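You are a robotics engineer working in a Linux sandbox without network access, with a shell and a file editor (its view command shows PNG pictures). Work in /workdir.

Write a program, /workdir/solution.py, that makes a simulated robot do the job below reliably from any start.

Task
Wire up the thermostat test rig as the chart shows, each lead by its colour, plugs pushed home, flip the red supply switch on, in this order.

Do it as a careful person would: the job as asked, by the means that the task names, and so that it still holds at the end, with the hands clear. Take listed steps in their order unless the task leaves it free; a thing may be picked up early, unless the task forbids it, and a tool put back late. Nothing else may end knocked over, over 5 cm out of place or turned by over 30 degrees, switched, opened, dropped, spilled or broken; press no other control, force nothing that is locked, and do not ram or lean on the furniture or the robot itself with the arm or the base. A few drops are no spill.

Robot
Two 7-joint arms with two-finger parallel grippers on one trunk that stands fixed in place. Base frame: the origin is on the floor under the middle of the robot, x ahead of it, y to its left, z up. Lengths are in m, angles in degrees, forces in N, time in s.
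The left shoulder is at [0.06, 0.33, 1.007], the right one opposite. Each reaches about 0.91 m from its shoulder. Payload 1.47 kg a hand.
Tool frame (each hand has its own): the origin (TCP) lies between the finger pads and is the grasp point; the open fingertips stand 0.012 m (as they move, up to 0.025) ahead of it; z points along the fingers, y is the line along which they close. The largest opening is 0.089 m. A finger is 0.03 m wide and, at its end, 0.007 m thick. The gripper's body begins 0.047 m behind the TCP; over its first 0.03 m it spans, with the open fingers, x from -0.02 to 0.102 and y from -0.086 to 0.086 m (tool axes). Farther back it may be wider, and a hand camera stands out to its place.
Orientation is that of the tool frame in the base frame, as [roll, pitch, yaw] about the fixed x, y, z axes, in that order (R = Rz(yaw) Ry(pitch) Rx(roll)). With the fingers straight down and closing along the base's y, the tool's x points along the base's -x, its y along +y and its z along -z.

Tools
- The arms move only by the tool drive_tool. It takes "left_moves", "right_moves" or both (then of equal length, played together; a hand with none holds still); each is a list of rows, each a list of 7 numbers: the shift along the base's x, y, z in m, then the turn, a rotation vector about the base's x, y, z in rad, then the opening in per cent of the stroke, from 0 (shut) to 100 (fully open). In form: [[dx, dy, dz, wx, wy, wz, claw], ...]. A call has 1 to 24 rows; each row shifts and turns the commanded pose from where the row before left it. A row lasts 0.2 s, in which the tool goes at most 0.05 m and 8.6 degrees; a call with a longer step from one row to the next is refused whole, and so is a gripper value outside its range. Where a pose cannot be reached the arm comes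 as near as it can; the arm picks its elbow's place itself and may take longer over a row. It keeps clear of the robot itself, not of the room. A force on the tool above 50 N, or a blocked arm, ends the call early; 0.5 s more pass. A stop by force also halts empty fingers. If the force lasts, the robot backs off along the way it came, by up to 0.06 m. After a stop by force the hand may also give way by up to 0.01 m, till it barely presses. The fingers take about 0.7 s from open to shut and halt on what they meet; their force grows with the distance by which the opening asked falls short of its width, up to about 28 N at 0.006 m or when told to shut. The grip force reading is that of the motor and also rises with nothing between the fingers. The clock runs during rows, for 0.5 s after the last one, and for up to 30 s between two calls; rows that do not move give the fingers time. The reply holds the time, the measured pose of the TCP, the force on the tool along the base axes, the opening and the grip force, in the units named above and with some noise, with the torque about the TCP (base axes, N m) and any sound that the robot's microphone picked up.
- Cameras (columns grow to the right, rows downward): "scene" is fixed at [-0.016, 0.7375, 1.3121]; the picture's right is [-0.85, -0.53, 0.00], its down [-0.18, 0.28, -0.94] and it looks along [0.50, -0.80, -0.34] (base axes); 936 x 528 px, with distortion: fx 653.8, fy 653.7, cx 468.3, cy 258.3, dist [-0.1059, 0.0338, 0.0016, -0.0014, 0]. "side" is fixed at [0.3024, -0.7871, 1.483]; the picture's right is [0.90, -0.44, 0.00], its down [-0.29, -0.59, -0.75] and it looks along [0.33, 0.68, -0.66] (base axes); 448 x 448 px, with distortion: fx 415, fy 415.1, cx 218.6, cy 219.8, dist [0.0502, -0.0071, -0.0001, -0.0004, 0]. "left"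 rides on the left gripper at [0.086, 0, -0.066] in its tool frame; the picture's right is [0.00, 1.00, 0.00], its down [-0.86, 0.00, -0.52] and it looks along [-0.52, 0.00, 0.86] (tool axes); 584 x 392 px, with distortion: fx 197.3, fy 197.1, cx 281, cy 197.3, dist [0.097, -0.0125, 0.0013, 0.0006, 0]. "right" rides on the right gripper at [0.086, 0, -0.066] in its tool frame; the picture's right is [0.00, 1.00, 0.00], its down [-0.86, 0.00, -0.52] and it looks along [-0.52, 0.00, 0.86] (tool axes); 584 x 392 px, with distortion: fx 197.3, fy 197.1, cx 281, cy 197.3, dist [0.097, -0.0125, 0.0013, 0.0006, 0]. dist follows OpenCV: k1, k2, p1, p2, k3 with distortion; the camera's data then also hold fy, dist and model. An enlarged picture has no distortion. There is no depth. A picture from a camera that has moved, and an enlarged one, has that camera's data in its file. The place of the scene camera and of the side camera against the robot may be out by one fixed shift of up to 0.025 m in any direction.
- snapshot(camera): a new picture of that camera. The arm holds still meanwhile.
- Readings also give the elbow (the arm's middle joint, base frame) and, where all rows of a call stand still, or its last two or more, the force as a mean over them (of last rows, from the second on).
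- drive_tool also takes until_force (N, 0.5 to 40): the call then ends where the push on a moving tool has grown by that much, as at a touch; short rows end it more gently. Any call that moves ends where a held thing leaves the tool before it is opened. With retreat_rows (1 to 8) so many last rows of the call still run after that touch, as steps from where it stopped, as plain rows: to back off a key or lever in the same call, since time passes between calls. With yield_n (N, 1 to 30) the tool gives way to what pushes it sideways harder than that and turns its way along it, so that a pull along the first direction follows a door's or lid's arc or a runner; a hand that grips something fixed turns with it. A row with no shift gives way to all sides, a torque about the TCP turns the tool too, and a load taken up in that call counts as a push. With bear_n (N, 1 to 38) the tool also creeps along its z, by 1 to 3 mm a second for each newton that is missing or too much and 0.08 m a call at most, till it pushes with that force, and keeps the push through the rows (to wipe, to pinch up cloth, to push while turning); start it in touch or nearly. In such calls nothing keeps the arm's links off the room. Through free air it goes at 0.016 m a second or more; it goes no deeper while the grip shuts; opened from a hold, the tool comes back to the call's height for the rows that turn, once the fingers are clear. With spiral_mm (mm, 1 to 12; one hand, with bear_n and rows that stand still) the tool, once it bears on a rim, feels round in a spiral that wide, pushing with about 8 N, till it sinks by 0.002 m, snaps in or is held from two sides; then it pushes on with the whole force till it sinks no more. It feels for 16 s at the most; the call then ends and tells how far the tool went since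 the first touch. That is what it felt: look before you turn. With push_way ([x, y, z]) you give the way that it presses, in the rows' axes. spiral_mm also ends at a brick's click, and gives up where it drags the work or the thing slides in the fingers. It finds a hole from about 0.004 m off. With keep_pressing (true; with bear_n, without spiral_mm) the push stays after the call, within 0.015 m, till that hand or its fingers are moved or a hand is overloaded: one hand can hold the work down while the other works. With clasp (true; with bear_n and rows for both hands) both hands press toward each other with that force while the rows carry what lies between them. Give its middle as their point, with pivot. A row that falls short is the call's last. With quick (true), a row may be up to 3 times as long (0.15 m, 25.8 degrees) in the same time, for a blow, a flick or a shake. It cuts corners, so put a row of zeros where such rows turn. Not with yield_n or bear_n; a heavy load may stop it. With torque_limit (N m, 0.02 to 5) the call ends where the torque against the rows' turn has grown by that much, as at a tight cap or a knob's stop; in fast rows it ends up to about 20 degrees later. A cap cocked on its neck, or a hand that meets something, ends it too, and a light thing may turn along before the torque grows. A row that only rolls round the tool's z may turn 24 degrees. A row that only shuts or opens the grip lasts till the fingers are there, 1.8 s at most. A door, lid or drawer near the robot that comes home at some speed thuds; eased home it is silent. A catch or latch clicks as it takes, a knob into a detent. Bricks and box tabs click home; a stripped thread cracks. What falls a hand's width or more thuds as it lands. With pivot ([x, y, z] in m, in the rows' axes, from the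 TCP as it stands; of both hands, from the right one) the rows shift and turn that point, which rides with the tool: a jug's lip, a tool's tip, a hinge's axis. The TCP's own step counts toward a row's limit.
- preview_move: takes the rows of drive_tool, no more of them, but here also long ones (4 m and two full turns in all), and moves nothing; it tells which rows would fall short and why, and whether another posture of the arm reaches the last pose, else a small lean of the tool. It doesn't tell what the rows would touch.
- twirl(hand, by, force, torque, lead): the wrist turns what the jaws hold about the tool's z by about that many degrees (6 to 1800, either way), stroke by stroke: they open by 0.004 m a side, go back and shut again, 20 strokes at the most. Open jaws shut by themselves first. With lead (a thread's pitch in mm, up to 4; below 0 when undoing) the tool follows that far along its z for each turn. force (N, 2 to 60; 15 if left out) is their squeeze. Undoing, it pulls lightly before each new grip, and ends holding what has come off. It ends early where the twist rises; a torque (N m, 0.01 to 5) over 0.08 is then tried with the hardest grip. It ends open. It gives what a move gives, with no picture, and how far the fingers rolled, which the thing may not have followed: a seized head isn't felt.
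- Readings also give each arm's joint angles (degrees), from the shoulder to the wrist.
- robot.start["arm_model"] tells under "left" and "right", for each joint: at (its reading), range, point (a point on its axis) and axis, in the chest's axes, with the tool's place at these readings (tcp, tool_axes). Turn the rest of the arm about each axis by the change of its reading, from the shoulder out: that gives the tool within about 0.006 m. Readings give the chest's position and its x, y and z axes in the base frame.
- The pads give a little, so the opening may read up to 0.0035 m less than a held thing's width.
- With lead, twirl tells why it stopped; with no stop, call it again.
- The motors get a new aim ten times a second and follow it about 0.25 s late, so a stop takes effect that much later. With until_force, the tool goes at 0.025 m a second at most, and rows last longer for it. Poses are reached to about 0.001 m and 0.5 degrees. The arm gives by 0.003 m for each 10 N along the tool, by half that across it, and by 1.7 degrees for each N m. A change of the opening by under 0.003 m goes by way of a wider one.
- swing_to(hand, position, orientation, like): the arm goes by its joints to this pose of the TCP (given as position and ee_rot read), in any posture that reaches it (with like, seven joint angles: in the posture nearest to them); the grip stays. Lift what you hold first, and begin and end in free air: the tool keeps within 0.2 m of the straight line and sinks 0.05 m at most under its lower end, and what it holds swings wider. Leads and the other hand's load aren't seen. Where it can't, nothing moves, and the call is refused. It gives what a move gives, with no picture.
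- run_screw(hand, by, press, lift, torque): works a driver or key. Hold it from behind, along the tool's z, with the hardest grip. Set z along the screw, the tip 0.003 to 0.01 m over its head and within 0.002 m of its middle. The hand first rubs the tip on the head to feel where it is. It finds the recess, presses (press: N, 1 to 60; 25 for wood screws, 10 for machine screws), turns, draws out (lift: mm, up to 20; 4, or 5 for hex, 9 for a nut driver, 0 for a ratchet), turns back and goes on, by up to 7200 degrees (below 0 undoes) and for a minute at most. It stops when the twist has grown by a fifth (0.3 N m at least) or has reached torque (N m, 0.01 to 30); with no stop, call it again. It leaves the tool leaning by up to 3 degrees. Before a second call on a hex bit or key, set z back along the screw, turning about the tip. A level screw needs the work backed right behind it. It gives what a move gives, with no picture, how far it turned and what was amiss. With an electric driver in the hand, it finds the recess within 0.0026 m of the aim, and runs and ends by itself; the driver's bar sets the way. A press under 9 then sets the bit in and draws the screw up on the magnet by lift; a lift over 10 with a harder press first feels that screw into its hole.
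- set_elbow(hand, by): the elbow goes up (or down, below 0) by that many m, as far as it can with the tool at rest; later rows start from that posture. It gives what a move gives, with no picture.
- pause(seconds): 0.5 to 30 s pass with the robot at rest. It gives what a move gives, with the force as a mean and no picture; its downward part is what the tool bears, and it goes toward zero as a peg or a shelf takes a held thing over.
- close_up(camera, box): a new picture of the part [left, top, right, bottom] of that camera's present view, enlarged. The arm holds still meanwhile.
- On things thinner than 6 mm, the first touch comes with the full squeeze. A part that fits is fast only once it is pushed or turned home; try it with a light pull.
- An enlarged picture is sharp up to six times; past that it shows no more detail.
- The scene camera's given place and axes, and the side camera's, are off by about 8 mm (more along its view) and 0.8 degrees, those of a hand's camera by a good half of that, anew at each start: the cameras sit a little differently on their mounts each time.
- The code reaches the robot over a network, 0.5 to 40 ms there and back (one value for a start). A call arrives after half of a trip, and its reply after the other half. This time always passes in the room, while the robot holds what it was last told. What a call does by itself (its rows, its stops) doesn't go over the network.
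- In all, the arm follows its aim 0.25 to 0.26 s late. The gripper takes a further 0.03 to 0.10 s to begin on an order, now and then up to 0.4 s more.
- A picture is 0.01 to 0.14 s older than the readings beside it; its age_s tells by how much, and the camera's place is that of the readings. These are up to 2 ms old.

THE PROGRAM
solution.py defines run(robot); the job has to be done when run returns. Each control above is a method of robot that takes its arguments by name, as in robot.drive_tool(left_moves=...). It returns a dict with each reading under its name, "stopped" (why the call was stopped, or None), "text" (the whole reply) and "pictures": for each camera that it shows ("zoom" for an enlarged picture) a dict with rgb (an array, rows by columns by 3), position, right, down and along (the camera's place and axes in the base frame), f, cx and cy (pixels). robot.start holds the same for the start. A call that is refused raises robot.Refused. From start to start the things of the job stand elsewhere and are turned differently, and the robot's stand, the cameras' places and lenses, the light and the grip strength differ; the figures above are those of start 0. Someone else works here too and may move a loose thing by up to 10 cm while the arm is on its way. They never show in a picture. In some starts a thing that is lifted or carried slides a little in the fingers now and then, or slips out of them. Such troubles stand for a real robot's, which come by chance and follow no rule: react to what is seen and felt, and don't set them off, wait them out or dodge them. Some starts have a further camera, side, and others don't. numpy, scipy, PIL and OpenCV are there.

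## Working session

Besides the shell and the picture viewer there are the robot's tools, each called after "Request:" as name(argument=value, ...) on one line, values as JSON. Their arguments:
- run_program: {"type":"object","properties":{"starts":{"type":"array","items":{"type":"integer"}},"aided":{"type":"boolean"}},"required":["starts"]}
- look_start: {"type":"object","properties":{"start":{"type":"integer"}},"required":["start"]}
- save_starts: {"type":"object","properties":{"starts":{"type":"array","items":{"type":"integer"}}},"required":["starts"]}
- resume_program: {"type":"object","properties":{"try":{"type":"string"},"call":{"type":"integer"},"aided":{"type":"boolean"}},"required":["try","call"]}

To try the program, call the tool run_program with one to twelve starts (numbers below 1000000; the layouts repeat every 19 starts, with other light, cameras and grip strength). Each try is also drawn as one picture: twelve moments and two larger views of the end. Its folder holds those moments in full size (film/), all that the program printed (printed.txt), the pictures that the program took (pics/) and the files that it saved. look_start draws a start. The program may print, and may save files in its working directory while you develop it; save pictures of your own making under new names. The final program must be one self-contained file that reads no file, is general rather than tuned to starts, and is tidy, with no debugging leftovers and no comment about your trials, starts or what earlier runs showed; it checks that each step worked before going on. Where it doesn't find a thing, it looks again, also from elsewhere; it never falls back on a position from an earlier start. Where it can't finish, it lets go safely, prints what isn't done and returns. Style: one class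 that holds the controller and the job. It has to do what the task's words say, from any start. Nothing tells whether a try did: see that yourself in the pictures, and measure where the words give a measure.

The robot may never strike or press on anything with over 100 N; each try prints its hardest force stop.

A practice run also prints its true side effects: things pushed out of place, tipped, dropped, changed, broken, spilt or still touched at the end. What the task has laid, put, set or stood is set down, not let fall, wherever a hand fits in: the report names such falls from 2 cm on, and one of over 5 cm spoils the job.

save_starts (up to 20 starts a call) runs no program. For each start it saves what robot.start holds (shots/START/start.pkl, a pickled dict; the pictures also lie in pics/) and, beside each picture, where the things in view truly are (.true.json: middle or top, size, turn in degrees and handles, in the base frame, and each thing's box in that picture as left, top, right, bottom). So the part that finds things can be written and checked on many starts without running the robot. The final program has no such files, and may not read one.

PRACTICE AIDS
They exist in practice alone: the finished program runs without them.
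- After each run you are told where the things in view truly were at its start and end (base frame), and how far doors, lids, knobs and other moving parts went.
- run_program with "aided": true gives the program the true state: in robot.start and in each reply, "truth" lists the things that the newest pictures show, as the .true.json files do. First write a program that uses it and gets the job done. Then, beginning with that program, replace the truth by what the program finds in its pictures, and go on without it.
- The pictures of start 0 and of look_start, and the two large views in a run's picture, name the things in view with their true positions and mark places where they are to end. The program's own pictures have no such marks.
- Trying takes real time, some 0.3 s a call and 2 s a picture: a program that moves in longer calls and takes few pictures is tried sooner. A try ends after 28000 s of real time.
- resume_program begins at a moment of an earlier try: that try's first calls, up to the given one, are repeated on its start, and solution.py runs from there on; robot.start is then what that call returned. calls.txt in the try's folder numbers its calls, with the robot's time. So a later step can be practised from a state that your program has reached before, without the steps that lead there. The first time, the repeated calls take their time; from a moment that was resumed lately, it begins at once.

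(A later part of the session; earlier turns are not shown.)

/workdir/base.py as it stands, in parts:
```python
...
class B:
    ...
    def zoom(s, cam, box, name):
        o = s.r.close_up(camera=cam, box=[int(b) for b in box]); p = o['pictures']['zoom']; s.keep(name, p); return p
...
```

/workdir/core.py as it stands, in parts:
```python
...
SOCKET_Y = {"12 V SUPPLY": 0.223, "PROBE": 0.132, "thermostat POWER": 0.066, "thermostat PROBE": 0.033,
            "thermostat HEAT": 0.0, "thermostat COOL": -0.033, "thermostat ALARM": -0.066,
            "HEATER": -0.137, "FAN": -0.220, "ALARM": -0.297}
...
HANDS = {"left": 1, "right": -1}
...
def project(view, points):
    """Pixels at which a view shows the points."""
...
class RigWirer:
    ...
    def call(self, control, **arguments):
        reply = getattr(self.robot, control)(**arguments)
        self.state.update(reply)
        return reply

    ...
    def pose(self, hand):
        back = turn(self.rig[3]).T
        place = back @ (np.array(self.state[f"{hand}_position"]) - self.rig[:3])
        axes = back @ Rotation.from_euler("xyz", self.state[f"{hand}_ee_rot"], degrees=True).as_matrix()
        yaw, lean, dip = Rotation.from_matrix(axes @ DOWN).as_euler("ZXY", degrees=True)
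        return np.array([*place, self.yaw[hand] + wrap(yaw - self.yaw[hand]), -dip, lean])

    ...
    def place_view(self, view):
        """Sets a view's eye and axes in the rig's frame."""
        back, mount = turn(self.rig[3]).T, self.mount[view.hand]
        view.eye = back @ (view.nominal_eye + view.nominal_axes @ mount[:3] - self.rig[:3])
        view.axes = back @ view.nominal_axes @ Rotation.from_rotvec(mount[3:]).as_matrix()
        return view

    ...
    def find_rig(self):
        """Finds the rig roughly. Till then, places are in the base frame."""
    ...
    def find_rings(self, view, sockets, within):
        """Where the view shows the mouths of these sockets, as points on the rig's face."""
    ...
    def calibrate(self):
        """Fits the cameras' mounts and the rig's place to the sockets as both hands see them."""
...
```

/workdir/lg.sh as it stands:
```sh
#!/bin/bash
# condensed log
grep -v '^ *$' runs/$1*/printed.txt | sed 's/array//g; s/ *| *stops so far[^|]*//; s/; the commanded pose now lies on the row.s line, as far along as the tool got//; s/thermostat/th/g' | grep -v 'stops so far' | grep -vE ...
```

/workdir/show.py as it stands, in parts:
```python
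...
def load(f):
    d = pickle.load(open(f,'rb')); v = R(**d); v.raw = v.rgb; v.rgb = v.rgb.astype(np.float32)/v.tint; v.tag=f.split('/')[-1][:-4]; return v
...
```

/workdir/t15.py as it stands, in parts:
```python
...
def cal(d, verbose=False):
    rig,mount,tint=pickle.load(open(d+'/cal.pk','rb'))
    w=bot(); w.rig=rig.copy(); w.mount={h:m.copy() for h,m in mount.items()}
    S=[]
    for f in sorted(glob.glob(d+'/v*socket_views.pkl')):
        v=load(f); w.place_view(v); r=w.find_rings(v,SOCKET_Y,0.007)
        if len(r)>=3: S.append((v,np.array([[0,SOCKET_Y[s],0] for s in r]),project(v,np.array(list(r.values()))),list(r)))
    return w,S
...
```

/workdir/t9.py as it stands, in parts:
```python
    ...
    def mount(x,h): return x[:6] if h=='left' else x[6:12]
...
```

View /workdir/view/a.png

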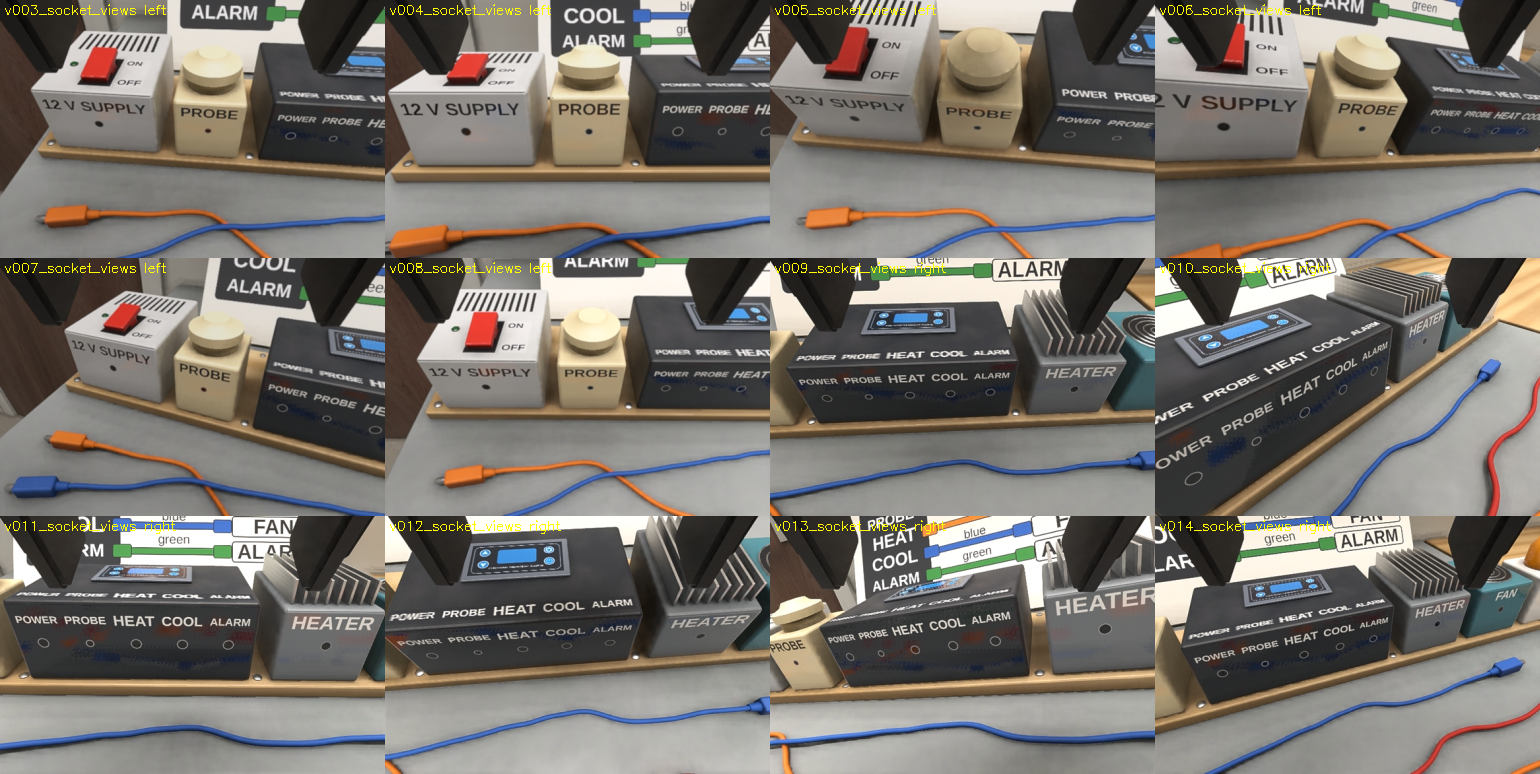

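```bash
cd /workdir && cat > t16.py <<'EOF'
from t15 import *
import os
def one(d):
    w,S=cal(d); rough=w.rig.copy(); out=[d[5:]]
    x0=np.r_[w.mount['left'],w.mount['right'],0,0,0,0]
    for name,n,pr in (('base',0,[]),('focal',2,[0.02]*2),('focal+k',4,[0.02]*2+[0.02]*2),('armoff',3,[0.003]*3)):
        prior=np.array(([0.006]*3+[0.008]*3)*2+[0.02]*3+[3.0]+pr)
        def errors(x):
            w.mount,w.rig=dict(zip(HANDS,x[:12].reshape(2,6))),rough+x[12:16]; E=[]
            for v,s,p,_ in S:
                w.place_view(v); k=int(v.hand=='right')
                if name=='armoff': s=s+x[16:19]*(k-0.5)
                q=project(v,s)
                if name.startswith('focal'):
                    r2=(((q-v.middle)/v.focal)**2).sum(1,keepdims=True)
                    q=v.middle+(q-v.middle)*(1+x[16+k]+(x[18+k]*r2 if n==4 else 0))
                E.append((q-p).ravel()/v.focal[0]/0.0006)
            return np.concatenate(E+[x/prior])
        r=least_squares(errors,np.r_[x0,np.zeros(n)],loss='soft_l1',x_scale=prior); e=np.abs(errors(r.x)[:-len(prior)])
        out.append(f"{name} {np.median(e):.2f}/{np.percentile(e,90):.1f} yaw {w.rig[3]:.2f} {(r.x[16:]*(100 if name!='armoff' else 1e3)).round(1) if n else ''}")
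    return ' | '.join(out)
if __name__=='__main__':
    np.set_printoptions(suppress=True,linewidth=200)
    with Pool(2) as p: print('\n'.join(p.map(one,sorted(glob.glob('runs/013*')+glob.glob('runs/015*')))))
EOF
python3 t16.py; cat runs/015_start52/pics/$(ls runs/015_start52/pics | grep json | sed -n 8p); ls runs/015_start52/pics | head -12
```

```text
013_start20 | base 0.57/2.0 yaw -0.13  | focal 0.64/2.0 yaw -0.19 [ 0.6 -0.2] | focal+k 0.60/2.0 yaw -0.19 [ 0.7 -0.2 -0.3  0.1] | armoff 0.63/1.6 yaw -0.09 [ 0.2 -0.3  1.8]
013_start21 | base 0.47/1.5 yaw -0.02  | focal 0.47/1.5 yaw 0.01 [-0.2  0.3] | focal+k 0.50/1.5 yaw 0.00 [-0.2  0.2 -0.1  0.3] | armoff 0.43/1.5 yaw 0.02 [-0.1 -0.3  0.3]
013_start22 | base 1.01/5.2 yaw -0.28  | focal 1.01/5.4 yaw -0.12 [-0.1  0.7] | focal+k 1.05/5.4 yaw -0.12 [-0.1  0.7 -0.1  0.2] | armoff 1.20/5.1 yaw 0.15 [-1.2  0.7  0.1]
013_start23 | base 0.57/1.6 yaw 0.16  | focal 0.50/1.5 yaw 0.12 [0.4 0.1] | focal+k 0.53/1.5 yaw 0.12 [ 0.3 -0.1  0.4  0.4] | armoff 0.37/1.4 yaw 0.11 [-0.1 -0.8 -0.9]
013_start24 | base 0.56/1.9 yaw 0.16  | focal 0.56/1.7 yaw 0.13 [1.  0.1] | focal+k 0.58/1.7 yaw 0.12 [0.9 0.1 0.3 0.1] | armoff 0.61/1.4 yaw 0.04 [-0.3 -1.1 -1.5]
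013_start25 | base 0.30/0.9 yaw 0.19  | focal 0.30/1.0 yaw 0.18 [0.4 0.1] | focal+k 0.29/0.9 yaw 0.18 [ 0.4  0.1 -0.4 -0.2] | armoff 0.34/0.8 yaw 0.09 [ 0.2  0.3 -0.4]
013_start26 | base 0.61/1.6 yaw -0.01  | focal 0.59/1.6 yaw -0.01 [0.3 0.3] | focal+k 0.60/1.6 yaw -0.02 [0.3 0.2 0.  0.5] | armoff 0.35/1.2 yaw 0.08 [-0.3 -1.2 -0.2]
013_start27 | base 0.92/4.3 yaw 0.07  | focal 0.88/4.2 yaw 0.09 [-0.7 -0.1] | focal+k 0.92/4.3 yaw 0.10 [-1.  -0.2  1.2  0.4] | armoff 0.82/3.3 yaw 0.12 [-1.9  0.7 -2.3]
013_start28 | base 0.39/1.9 yaw 0.12  | focal 0.39/2.0 yaw 0.15 [0.2 0.7] | focal+k 0.39/1.9 yaw 0.15 [ 0.3  0.7 -0.1 -0.1] | armoff 0.38/1.8 yaw 0.18 [-0.2 -0.4  0.7]
013_start30 | base 0.72/2.3 yaw 0.11  | focal 0.71/2.3 yaw 0.09 [-0.1 -0.6] | focal+k 0.70/2.2 yaw 0.09 [-0.2 -0.6  0.1  0. ] | armoff 0.68/2.3 yaw 0.02 [0.4 0.2 0.3]
013_start31 | base 0.73/2.8 yaw -0.13  | focal 0.62/2.7 yaw -0.03 [0.2 1. ] | focal+k 0.70/2.8 yaw -0.03 [0.2 0.9 0.2 0.7] | armoff 0.51/3.9 yaw -0.14 [ 0.  -0.9  1.7]
013_start33 | base 0.92/2.4 yaw 0.14  | focal 0.92/2.3 yaw 0.18 [-0.4  0.2] | focal+k 0.90/2.3 yaw 0.17 [-0.4  0.2 -0.5  0.3] | armoff 0.79/2.1 yaw 0.38 [-1.   0.5 -0. ]
015_start29 | base 0.89/1.9 yaw 0.00  | focal 0.86/1.7 yaw 0.02 [0.2 0.4] | focal+k 0.86/1.8 yaw 0.02 [ 0.2  0.4 -0.2 -0.1] | armoff 0.72/1.9 yaw -0.05 [ 0.1  0.3 -0.2]
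015_start30 | base 1.01/2.8 yaw 0.19  | focal 1.08/2.8 yaw 0.26 [-0.2  0.4] | focal+k 1.03/2.8 yaw 0.26 [-0.2  0.4  0.2  0.3] | armoff 0.72/3.4 yaw 0.40 [-0.6 -0.8  0.5]
015_start32 | base 0.65/1.9 yaw -0.01  | focal 0.64/1.9 yaw -0.03 [0.4 0. ] | focal+k 0.59/1.7 yaw -0.04 [ 0.5  0.  -0.6 -0. ] | armoff 0.62/2.0 yaw -0.07 [ 0.2 -0.1 -0.1]
015_start33 | base 0.51/1.8 yaw -0.03  | focal 0.52/1.9 yaw -0.01 [-0.4  0.1] | focal+k 0.48/1.8 yaw -0.02 [-0.4  0.1 -0.7  0.1] | armoff 0.46/1.8 yaw 0.15 [-0.7 -0.3  0.3]
015_start34 | base 0.54/1.6 yaw -0.09  | focal 0.57/1.5 yaw -0.09 [-0.2 -0.2] | focal+k 0.58/1.6 yaw -0.10 [-0.2 -0.3 -0.2  0.3] | armoff 0.52/1.2 yaw 0.18 [-0.8  0.5 -0.3]
015_start35 | base 0.52/1.9 yaw -0.03  | focal 0.49/1.9 yaw -0.06 [0.7 0. ] | focal+k 0.48/1.9 yaw -0.06 [ 0.7  0.  -0.4 -0.1] | armoff 0.42/1.6 yaw -0.08 [-0.1 -1.4  0. ]
015_start36 | base 0.86/3.5 yaw 0.14  | focal 0.86/3.1 yaw 0.04 [ 0.8 -0.4] | focal+k 0.86/3.4 yaw 0.03 [ 0.8 -0.4 -0.3  0.1] | armoff 0.63/3.7 yaw -0.02 [0.6 0.8 0.2]
015_start37 | base 0.65/1.5 yaw -0.08  | focal 0.64/1.5 yaw -0.04 [-0.1  0.5] | focal+k 0.60/1.5 yaw -0.04 [-0.1  0.7 -0.3 -0.3] | armoff 0.56/1.7 yaw 0.02 [-0.3  0.3 -0.3]
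015_start38 | base 0.66/1.7 yaw -0.23  | focal 0.53/1.9 yaw -0.16 [-1.   0.2] | focal+k 0.56/1.7 yaw -0.18 [-1.   0.  -0.2  0.3] | armoff 0.52/1.5 yaw 0.01 [-1.3 -0.5 -0.3]
015_start40 | base 0.65/1.5 yaw 0.01  | focal 0.60/1.5 yaw -0.00 [0.4 0.2] | focal+k 0.58/1.4 yaw -0.01 [ 0.4  0.2 -0.7 -0.3] | armoff 0.44/1.4 yaw -0.14 [ 0.2  0.7 -1. ]
015_start49 | base 0.76/2.6 yaw 0.02  | focal 0.71/2.5 yaw -0.07 [ 0.9 -0.3] | focal+k 0.69/2.4 yaw -0.08 [ 1.  -0.4 -0.1  0.2] | armoff 0.65/2.6 yaw -0.16 [0.7 0.3 0.5]
015_start52 | base 0.82/3.3 yaw -0.26  | focal 0.81/3.3 yaw -0.27 [0.2 0.1] | focal+k 0.74/3.4 yaw -0.31 [ 0.4  0.  -0.9  0.3] | armoff 0.70/3.0 yaw -0.06 [-1.  -0.9  0.1]
{"position": [0.5036, -0.0038, 0.8887], "right": [0.0051, 1.0, -0.0002], "down": [0.5104, -0.0024, 0.8599], "along": [0.8599, -0.0045, -0.5104], "f": 391.0, "cx": 288.8, "cy": 194.8, "age_s": 0.107}000_left.json
000_left.png
000_right.json
000_right.png
000_scene.json
000_scene.png
000_side.json
000_side.png
003_left.json
003_left.png
004_right.json
004_right.png
```

```bash
cd /workdir && cat > t17.py <<'EOF'
from t15 import *
import json
np.set_printoptions(suppress=True,linewidth=220,precision=1)
for d in sys.argv[1:]:
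    d='runs/'+d; w,S=cal(d)
    js=sorted(glob.glob(d+'/pics/*zoom.json'))
    print(d)
    for k,(v,s,p,names) in enumerate(S):
        e=(project(v,s)-p)/v.focal[0]/0.0006
        n=int(v.tag[1:4])-3
        print(' ',v.tag[:4],v.hand[0],'age',json.load(open(js[n]))['age_s'],'pose',np.r_[v.pose[:3]*1e3,v.pose[3:]].round(),'eu',e[:,0],'ev',e[:,1])
EOF
python3 t17.py 013_start22 015_start52 013_start27 015_start36; sed -n 8,30p runs/015_start52/calls.txt
```

```text
runs/013_start22
  v003 l age 0.111 pose [-57.  70. 110.   5.  15.  -0.] eu [-0.9  2.5  3.7  4.5  4.5  4.9] ev [-5.9 -4.1 -3.4 -2.7 -2.3 -1.6]
  v004 l age 0.12 pose [-33.  42.  87.  45.  22.   0.] eu [-0.4 -0.  -0.1  0.2 -0.1  0.1] ev [-0.2  0.4  0.5  0.8  0.3  0.7]
  v005 l age 0.122 pose [-57.  75.  81.  -0.  28.   0.] eu [-1.4 -0.5 -0.7 -1.6 -3. ] ev [3.4 5.9 7.4 8.6 9.8]
  v006 l age 0.122 pose [-20.  72. 104.   5.   2.  -0.] eu [-3.1 -1.2 -0.6 -0.1 -0.3] ev [-3.2 -2.2 -1.4 -0.7  0.1]
  v007 l age 0.128 pose [-65. 114.  77. -14.  33. -15.] eu [ 1.2  0.5 -0.4 -1.2 -2.3 -3.8] ev [-9.7 -5.7 -3.8 -2.2 -0.9  0.3]
  v008 l age 0.132 pose [-78.  45. 118.  20.  20.  -0.] eu [-0.5  1.6  2.8  3.7  4.1  4.8] ev [1.1 3.  4.  5.2 5.7 6.6]
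  v009 r age 0.115 pose [-59. -32. 111.  -5.  15.  -0.] eu [0.6 0.4 0.2 0.4 0.7 1.8] ev [1.6 1.6 1.2 0.9 0.8 0.2]
  v010 r age 0.106 pose [-32.  -9.  86. -45.  22.   0.] eu [0.5 0.7 0.3 0.9 1.4 2. ] ev [-0.8  0.2  1.4  1.5  1.9  2.2]
  v011 r age 0.11 pose [-56. -41.  79.  -0.  28.   0.] eu [ 0.7 -0.  -0.9 -1.3 -1.6 -1.6] ev [-1.1 -0.8 -0.9 -0.8 -0.8 -0.6]
  v012 r age 0.115 pose [-19. -37. 104.  -5.   2.   0.] eu [0.8 0.6 0.2 0.5 1.  3.3] ev [-0.3 -0.2 -0.8 -0.9 -1.4 -2.1]
  v013 r age 0.11 pose [-64. -79.  76.  15.  34.  15.] eu [-10.9 -11.9 -13.1 -14.1 -15.4 -17.1 -22.5] ev [0.8 0.6 0.6 0.5 0.6 0.7 0.6]
  v014 r age 0.111 pose [-78. -10. 117. -20.  20.   0.] eu [ 0.  -0.3 -0.4 -0.2  0.   0.1  0.4] ev [-1.6 -1.2 -0.9 -0.8 -0.8 -0.4 -0.2]
runs/015_start52
  v003 l age 0.129 pose [-57. 140. 111.   5.  15.   0.] eu [-0.7 -0.  -1.  -1.7] ev [0.2 1.8 2.6 3.4]
  v004 l age 0.107 pose [-58. 141.  80.  -0.  28.   0.] eu [-9.2 -4.5 -2.5 -1.5] ev [1.8 1.8 1.8 1.9]
  v005 l age 0.105 pose [-19. 139. 104.   5.   2.  -0.] eu [-0.1  0.8 -0.3 -1. ] ev [-2.7 -1.6 -1.5 -1. ]
  v006 l age 0.124 pose [-41. 180.  92. -15.  18. -15.] eu [-0.6  0.9  0.2  0.1 -0.5 -1. ] ev [-0.2 -2.1 -3.6 -4.2 -4.4 -4.8]
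  v007 l age 0.121 pose [-77. 114. 118.  20.  20.  -0.] eu [-0.2  1.9  2.3  2.3] ev [-6.6 -3.6 -1.4  0.1]
  v008 l age 0.103 pose [-60. 143. 131.   0.  10.  -0.] eu [6.5 7.2 6.9 7.  7. ] ev [1.  2.1 2.7 3.1 3.3]
  v009 r age 0.1 pose [-57. -37. 111.  -5.  15.   0.] eu [ 1.9  0.8 -0.2 -1.  -1.7 -3.1] ev [-0.8 -0.8 -1.  -1.2 -1.5 -1.9]
  v010 r age 0.098 pose [-33.  -6.  86. -45.  22.   0.] eu [-0.9 -0.2  0.   0.  -0.   0. ] ev [ 0.  -0.3 -0.4 -0.4 -0.5 -0.5]
  v011 r age 0.121 pose [-57. -38.  79.  -0.  28.  -0.] eu [0.4 0.5 0.6 0.7 0.9 1.3] ev [-0.6 -0.5 -0.5 -0.2 -0.1  0.2]
  v012 r age 0.102 pose [-19. -39. 105.  -5.   2.   0.] eu [ 0.6  0.1 -0.5 -0.7 -0.8 -0.7] ev [ 1.4  1.4  1.2  0.7  0.1 -0.2]
  v013 r age 0.126 pose [-64. -77.  74.  15.  34.  15.] eu [-1.5 -1.1 -0.8 -0.5 -0.2 -0.1  0.2] ev [-0.2 -0.2 -0.   0.2  0.3  0.4  0.8]
  v014 r age 0.106 pose [-79. -13. 119. -20.  20.   0.] eu [-0.1  0.4  0.2 -0.1 -0.   0.5  0.3] ev [ 1.6  1.2  1.   0.9  0.5 -0.2 -0.1]
runs/013_start27
  v003 l age 0.068 pose [-57. 145. 111.   5.  15.  -0.] eu [ 0.6  0.1 -0.1  0.3] ev [-1.  -0.8 -1.  -0.2]
  v004 l age 0.065 pose [-56. 149.  80.   0.  28.   0.] eu [7.1 5.  4.9 5.2] ev [-0.1 -0.1 -0.2 -0.2]
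  v005 l age 0.087 pose [-21. 148. 104.   5.   2.  -0.] eu [-5.6 -5.1 -4.7 -4.7] ev [1.1 1.1 1.5 1.4]
  v006 l age 0.067 pose [-40. 186.  92. -15.  18. -15.] eu [-0.2 -0.3  0.   0.4  0.7  1. ] ev [-0.8 -1.3 -2.  -1.2 -1.  -1.1]
  v007 l age 0.07 pose [-78. 120. 118.  20.  20.   0.] eu [3.7 4.4 4.9 5.9] ev [2.3 3.6 4.  4.6]
  v008 l age 0.091 pose [-60. 150. 130.   0.  10.  -0.] eu [-4.  -4.5 -4.4 -4.2 -3.5] ev [-0.3  0.   0.   0.2  0.2]
  v009 r age 0.073 pose [-57. -35. 111.  -5.  15.   0.] eu [-1.6 -0.7 -0.2  0.2  0.1 -0.5] ev [-1.5 -1.4 -1.3 -1.7 -1.3 -1.6]
  v010 r age 0.101 pose [-34.  -8.  87. -45.  22.   0.] eu [-1.3  0.1 -0.1 -0.1 -0.2 -1.1] ev [ 1.9  0.5 -0.3 -0.9 -1.  -0.9]
  v011 r age 0.095 pose [-56. -40.  80.  -0.  28.  -1.] eu [-2.  -1.3 -1.2 -1.4 -1.8 -3.8] ev [ 0.   0.1 -0.  -0.2 -0.1 -0.2]
  v012 r age 0.084 pose [-19. -37. 105.  -5.   2.   0.] eu [0.5 1.4 1.6 1.9 1.8 0.8] ev [-0.  -0.1 -0.1 -0.1  0.3 -0.3]
  v013 r age 0.093 pose [-66. -79.  75.  15.  34.  15.] eu [-0.4  0.1  0.9  0.8  0.3 -0.1 -3.2] ev [ 0.2 -0.3  0.1 -0.   0.5  0.8  1.5]
  v014 r age 0.08 pose [-78. -11. 119. -20.  20.  -0.] eu [-0.3  0.8  1.3  1.4  1.7  1.3  0. ] ev [2.7 2.1 1.5 1.2 0.8 0.4 0.2]
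runs/015_start36
  v003 l age 0.085 pose [-56.  95. 110.   5.  15.   0.] eu [ 0.5  3.1  2.7  1.9  0.4 -1.2] ev [-4.3 -4.4 -4.6 -5.  -5.  -5.5]
  v004 l age 0.082 pose [-34.  66.  86.  45.  22.  -0.] eu [-3.1 -1.1 -0.4 -0.6 -2.5] ev [1.8 3.6 3.8 3.9 2.5]
  v005 l age 0.081 pose [-54. 100.  79.   0.  28.   0.] eu [ 1.9  0.6 -0.6 -3.1] ev [ 0.4 -0.4 -1.2 -1.1]
  v006 l age 0.101 pose [-21.  96. 104.   5.   2.  -0.] eu [-5.3 -1.4 -1.9 -2.6 -4.1] ev [-1.2 -0.2 -0.4 -0.2 -0.5]
  v007 l age 0.094 pose [-51. 138.  85. -15.  26. -15.] eu [8.4 5.4 4.8 3.  1.7 0.6] ev [3.3 1.8 1.4 1.4 0.8 0.5]
  v008 l age 0.087 pose [-80.  71. 118.  20.  20.  -0.] eu [-0.8  0.7  0.5  0.1 -0.7 -1.7] ev [ 0.2  0.2  0.2  0.3  0.  -0.4]
  v009 r age 0.099 pose [-55. -35. 110.  -5.  15.   0.] eu [-0.4 -0.2 -0.3 -0.4 -0.4 -0.9] ev [0.7 0.8 0.9 1.  1.1 1.2]
  v010 r age 0.099 pose [-35.  -6.  87. -45.  22.  -0.] eu [-1.4 -0.4 -0.2  0.2  0.7  1. ] ev [1.1 0.9 0.8 0.7 0.5 0.4]
  v011 r age 0.078 pose [-55. -41.  80.  -0.  28.   0.] eu [ 1.1  0.9  0.6  0.5  0.3 -0.4] ev [-0.1 -0.3 -0.6 -0.8 -1.  -0.9]
  v012 r age 0.09 pose [-20. -37. 104.  -5.   2.  -0.] eu [-7.5 -5.8 -4.2 -2.8 -1.7  0.1] ev [-1.1 -0.4 -0.2  0.3  0.7  1.5]
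  v013 r age 0.096 pose [-66. -80.  75.  15.  34.  15.] eu [0.8 1.2 1.5 1.1 0.9 0.9 0.7] ev [ 0.9  0.5  0.4  0.1 -0.2 -0.1 -0.9]
  v014 r age 0.096 pose [-77. -10. 119. -20.  20.   0.] eu [-0.3 -0.2 -0.1  0.1 -0.  -0.  -0.7] ev [-1.8 -1.7 -1.5 -1.2 -1.  -0.7 -0.1]
8 11.6 s drive_tool
9 11.7 s close_up
10 13.8 s swing_to
11 13.8 s preview_move
12 15.0 s drive_tool
13 15.0 s close_up
14 17.2 s swing_to
15 17.2 s preview_move
16 18.8 s drive_tool
17 18.8 s close_up
18 20.3 s swing_to
19 20.3 s preview_move
20 22.2 s drive_tool
21 22.2 s close_up
22 23.1 s preview_move
23 25.2 s drive_tool
24 25.2 s close_up
25 25.9 s preview_move
26 27.2 s drive_tool
27 27.2 s close_up
28 29.1 s drive_tool
29 30.5 s swing_to
30 31.8 s swing_to
```

```bash
cd /workdir && cat > probe_tail.py <<'EOF'

class P(RigWirer):
    log = []
    def look(self, hand, at=None, span=None):
        if span != 300: return super().look(hand, at, span)
        vs, ps = [], []
        for k in range(4):
            if k: self.call('pause', seconds=0.5)
            vs.append(super().look(hand, at, span)); ps.append(self.pose(hand))
        self.log.append(vs)
        print(hand, [np.r_[(p - ps[-1])[:3] * 1e3, (p - ps[-1])[3:]].round(2).tolist() for p in ps[:3]])
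        return vs[-1]
def run(robot):
    np.set_printoptions(suppress=True, linewidth=200, legacy='1.25')
    w = P(robot); w.find_rig(); w.calibrate()
    rough = w.rig.copy(); x0 = np.r_[w.mount['left'], w.mount['right'], 0, 0, 0, 0]; out = []
    SS = []
    for k in range(4):
        S = []
        for vs in w.log:
            v = w.place_view(vs[k]); r = w.find_rings(v, SOCKET_Y, 0.007)
            if len(r) >= 3: S.append((v, np.array([[0, SOCKET_Y[s], 0] for s in r]), project(v, np.array(list(r.values())))))
        SS.append(S)
    prior = np.array(([0.006] * 3 + [0.008] * 3) * 2 + [0.02] * 3 + [3.0])
    for k, S in enumerate(SS):
        def errors(x):
            w.mount, w.rig = dict(zip(HANDS, x[:12].reshape(2, 6))), rough + x[12:]
            return np.concatenate([(project(w.place_view(v), s) - p).ravel() / v.focal[0] / 0.0006 for v, s, p in S] + [x / prior])
        r = least_squares(errors, x0, loss='soft_l1', x_scale=prior); e = np.abs(errors(r.x)[:-16])
        out.append(f'wait {k/2}: res {np.median(e):.2f} {np.percentile(e, 90):.2f} rig {w.rig.round(4)} L {np.r_[r.x[:3]*1e3, np.degrees(r.x[3:6])].round(2)}')
    print(' ' * 2000); print('\n'.join(out))
EOF
cat core.py probe_tail.py > solution.py
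```

```text
(no output)
```

Request:
run_program(starts=[52,22])

```text
start 52: the program ran to its end; ended at 83 s after 119 calls; force stops 0; side effects: none; picture: runs/016_start52/film.png
truly, at the start (base frame, m): red lead middle [0.58, -0.211, 0.745]; red plug middle [0.549, 0.003, 0.746], turned 120.0 degrees; red plug middle [0.587, -0.43, 0.746], turned -176.0 degrees; white lead middle [0.437, -0.213, 0.743]; white plug middle [0.439, 0.009, 0.746], turned 103.0 degrees; white plug middle [0.434, -0.436, 0.746], turned 95.0 degrees; orange lead middle [0.586, -0.119, 0.743]; orange plug middle [0.616, 0.091, 0.746], turned 43.0 degrees; orange plug middle [0.545, -0.332, 0.746], turned 168.0 degrees; blue lead middle [0.624, -0.127, 0.744]; blue plug middle [0.573, 0.084, 0.746], turned 140.0 degrees; blue plug middle [0.633, -0.346, 0.746], turned 126.0 degrees; green lead middle [0.492, -0.118, 0.743]; green plug middle [0.5, 0.102, 0.746], turned 107.0 degrees; green plug middle [0.482, -0.338, 0.746], turned 96.0 degrees; red supply switch middle [0.709, 0.078, 0.825], turned to -12.0 degrees (shut -12.0, open 12.0)
truly, at the end (base frame, m): red lead middle [0.58, -0.211, 0.745]; red plug middle [0.549, 0.003, 0.746], turned 120.0 degrees; red plug middle [0.587, -0.43, 0.746], turned -176.0 degrees; white lead middle [0.437, -0.213, 0.743]; white plug middle [0.439, 0.009, 0.746], turned 103.0 degrees; white plug middle [0.434, -0.436, 0.746], turned 95.0 degrees; orange lead middle [0.586, -0.119, 0.743]; orange plug middle [0.616, 0.091, 0.746], turned 43.0 degrees; orange plug middle [0.545, -0.332, 0.746], turned 168.0 degrees; blue lead middle [0.624, -0.127, 0.744]; blue plug middle [0.573, 0.084, 0.746], turned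 140.0 degrees; blue plug middle [0.633, -0.346, 0.746], turned 126.0 degrees; green lead middle [0.492, -0.118, 0.743]; green plug middle [0.5, 0.102, 0.746], turned 107.0 degrees; green plug middle [0.482, -0.338, 0.746], turned 96.0 degrees; red supply switch middle [0.709, 0.078, 0.825], turned to -12.0 degrees (shut -12.0, open 12.0)
truly, parts that move: red supply switch turns from -12 (shut) to 12 (open) degrees: -12 at the start, -12 to -12 on the way, -12 at the end
 0.2, 0.2, 0.0, 0.0, 0.0], [0.0, 0.0, 0.0, 0.0, 0.0, 0.0], [0.0, 0.0, 0.0, 0.0, 0.0, 0.0]]
                                                                                                                                                                                                                                                                                                                                                                                                                                                                                                                                                                                                                                                                                                                                                                                                                                                                                                                                                                                                                                                                                                                                                                                                                                                                                                                                                                                                                                                                                                                                                                                                                                                                                                                                                                                                                                                                                                  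                                                                                                                                                                              
wait 0.0: res 0.62 4.32 rig [ 0.6799 -0.1443  0.7854 -0.0849] L [-0.1   2.5  12.96 -0.34 -0.06 -0.17]
wait 0.5: res 0.81 1.54 rig [ 0.6795 -0.1441  0.7856  0.1538] L [-0.08  1.63 12.15 -0.42  0.05 -0.35]
wait 1.0: res 0.75 1.41 rig [ 0.6794 -0.1441  0.7857  0.187 ] L [-0.    1.66 12.06 -0.41  0.05 -0.38]
wait 1.5: res 0.69 1.48 rig [ 0.6796 -0.1441  0.786   0.1514] L [-0.13  1.79 12.02 -0.48  0.04 -0.35]

start 22: the program ran to its end; ended at 87 s after 120 calls; force stops 0; side effects: none; picture: runs/016_start22/film.png
truly, at the start (base frame, m): red lead middle [0.526, -0.112, 0.743]; red plug middle [0.503, 0.107, 0.747], turned 99.0 degrees; red plug middle [0.539, -0.332, 0.746], turned -33.0 degrees; white lead middle [0.399, -0.118, 0.743]; white plug middle [0.394, 0.105, 0.746], turned 105.0 degrees; white plug middle [0.403, -0.34, 0.746], turned 97.0 degrees; orange lead middle [0.5, -0.003, 0.743]; orange plug middle [0.527, 0.214, 0.746], turned 129.0 degrees; orange plug middle [0.467, -0.22, 0.746], turned 92.0 degrees; blue lead middle [0.583, -0.111, 0.743]; blue plug middle [0.594, 0.109, 0.746], turned 113.0 degrees; blue plug middle [0.571, -0.331, 0.746], turned 111.0 degrees; green lead middle [0.439, -0.085, 0.743]; green plug middle [0.438, 0.136, 0.746], turned 110.0 degrees; green plug middle [0.439, -0.305, 0.746], turned 99.0 degrees; red supply switch middle [0.659, 0.178, 0.825], turned to -12.0 degrees (shut -12.0, open 12.0)
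truly, at the end (base frame, m): red lead middle [0.526, -0.112, 0.743]; red plug middle [0.503, 0.107, 0.747], turned 99.0 degrees; red plug middle [0.539, -0.332, 0.746], turned -33.0 degrees; white lead middle [0.399, -0.118, 0.743]; white plug middle [0.394, 0.105, 0.746], turned 105.0 degrees; white plug middle [0.403, -0.34, 0.746], turned 97.0 degrees; orange lead middle [0.5, -0.003, 0.743]; orange plug middle [0.527, 0.214, 0.746], turned 129.0 degrees; orange plug middle [0.467, -0.22, 0.746], turned 92.0 degrees; blue lead middle [0.583, -0.111, 0.743]; blue plug middle [0.594, 0.109, 0.746], turned 113.0 degrees; blue plug middle [0.571, -0.331, 0.746], turned 111.0 degrees; green lead middle [0.439, -0.085, 0.743]; green plug middle [0.438, 0.136, 0.746], turned 110.0 degrees; green plug middle [0.439, -0.305, 0.746], turned 99.0 degrees; red supply switch middle [0.659, 0.178, 0.825], turned to -12.0 degrees (shut -12.0, open 12.0)
truly, parts that move: red supply switch turns from -12 (shut) to 12 (open) degrees: -12 at the start, -12 to -12 on the way, -12 at the end
1, -0.1, 0.0, -0.1, -0.0], [0.0, 0.0, 0.0, 0.0, 0.0, 0.0], [0.0, 0.0, 0.0, 0.0, 0.0, 0.0]]
                                                                                                                                                                                                                                                                                                                                                                                                                                                                                                                                                                                                                                                                                                                                                                                                                                                                                                                                                                                                                                                                                                                                                                                                                                                     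                                                                                                                                                                                                                                                                                                                                                                                                                                                                                                                                                                                                                                                                                                                                                                                                                           
wait 0.0: res 0.93 3.61 rig [ 0.6297 -0.0449  0.7854 -0.0694] L [ 3.18 -0.82  0.72  0.23 -0.31 -0.22]
wait 0.5: res 0.53 2.02 rig [ 0.6296 -0.0448  0.7862  0.0546] L [ 3.75 -0.74  0.29  0.1  -0.34 -0.38]
wait 1.0: res 0.46 1.90 rig [ 0.6296 -0.0447  0.7862  0.0676] L [ 3.84 -0.63  0.24  0.12 -0.34 -0.37]
wait 1.5: res 0.54 1.93 rig [ 0.6296 -0.0447  0.7862  0.076 ] L [ 3.84 -0.57  0.23  0.14 -0.33 -0.38]
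```

```bash
cd /workdir && grep -v '^ *$' runs/016_start52/printed.txt | head -12; ./lg.sh 015_start37 'mouth|chart|grips|rig ' 330 | grep -n -v 'FORCE' | grep -B16 -A14 '>>.*stopped' | cut -c1-330
```

```text
left [[0.4, 0.4, -0.4, 0.0, -0.1, 0.0], [0.0, 0.0, 0.1, 0.0, 0.0, 0.0], [0.0, 0.0, 0.0, 0.0, 0.0, 0.0]]
left [[-0.1, -0.2, 0.1, -0.1, -0.0, 0.0], [0.0, 0.0, -0.1, 0.0, 0.0, 0.0], [0.0, 0.0, 0.0, 0.0, 0.0, 0.0]]
left [[0.1, -0.0, 0.0, 0.0, -0.1, -0.0], [0.0, 0.0, 0.0, 0.0, 0.0, 0.0], [0.0, 0.0, 0.0, 0.0, 0.0, 0.0]]
left [[-0.1, 0.2, -0.1, 0.0, 0.0, 0.0], [0.0, 0.0, 0.0, 0.0, 0.0, 0.0], [0.0, 0.0, 0.0, 0.0, 0.0, 0.0]]
left [[-0.1, -0.2, -0.1, 0.0, 0.0, 0.0], [0.0, 0.0, 0.0, 0.0, 0.0, 0.0], [0.0, 0.0, 0.0, 0.0, -0.1, -0.0]]
left [[0.3, 0.0, 0.2, 0.0, 0.0, 0.0], [0.1, 0.0, 0.0, 0.0, 0.0, 0.0], [0.1, 0.0, 0.0, 0.0, 0.0, 0.0]]
right [[0.2, -0.0, 0.2, 0.0, 0.0, 0.0], [0.0, 0.0, 0.0, 0.0, 0.0, 0.0], [0.0, 0.0, 0.0, 0.0, 0.0, 0.0]]
right [[0.0, 0.1, 0.0, -0.1, 0.0, 0.0], [0.0, 0.0, 0.0, 0.0, 0.0, 0.0], [0.0, 0.0, 0.0, 0.0, 0.0, 0.0]]
right [[-0.1, -0.1, 0.1, 0.0, 0.1, 0.0], [0.0, 0.0, 0.0, -0.1, 0.0, 0.0], [0.0, 0.0, 0.0, -0.1, 0.0, 0.0]]
right [[0.1, 0.2, 0.2, 0.0, 0.0, 0.1], [0.0, 0.1, 0.1, 0.0, 0.0, 0.0], [0.0, 0.1, 0.0, 0.0, 0.0, 0.0]]
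right [[-0.2, -0.4, -0.1, 0.0, 0.0, 0.0], [0.0, 0.0, 0.0, 0.0, 0.0, 0.0], [0.0, 0.0, 0.0, 0.0, 0.0, 0.0]]
right [[0.1, 0.2, 0.2, 0.0, 0.0, 0.0], [0.0, 0.0, 0.0, 0.0, 0.0, 0.0], [0.0, 0.0, 0.0, 0.0, 0.0, 0.0]]
```

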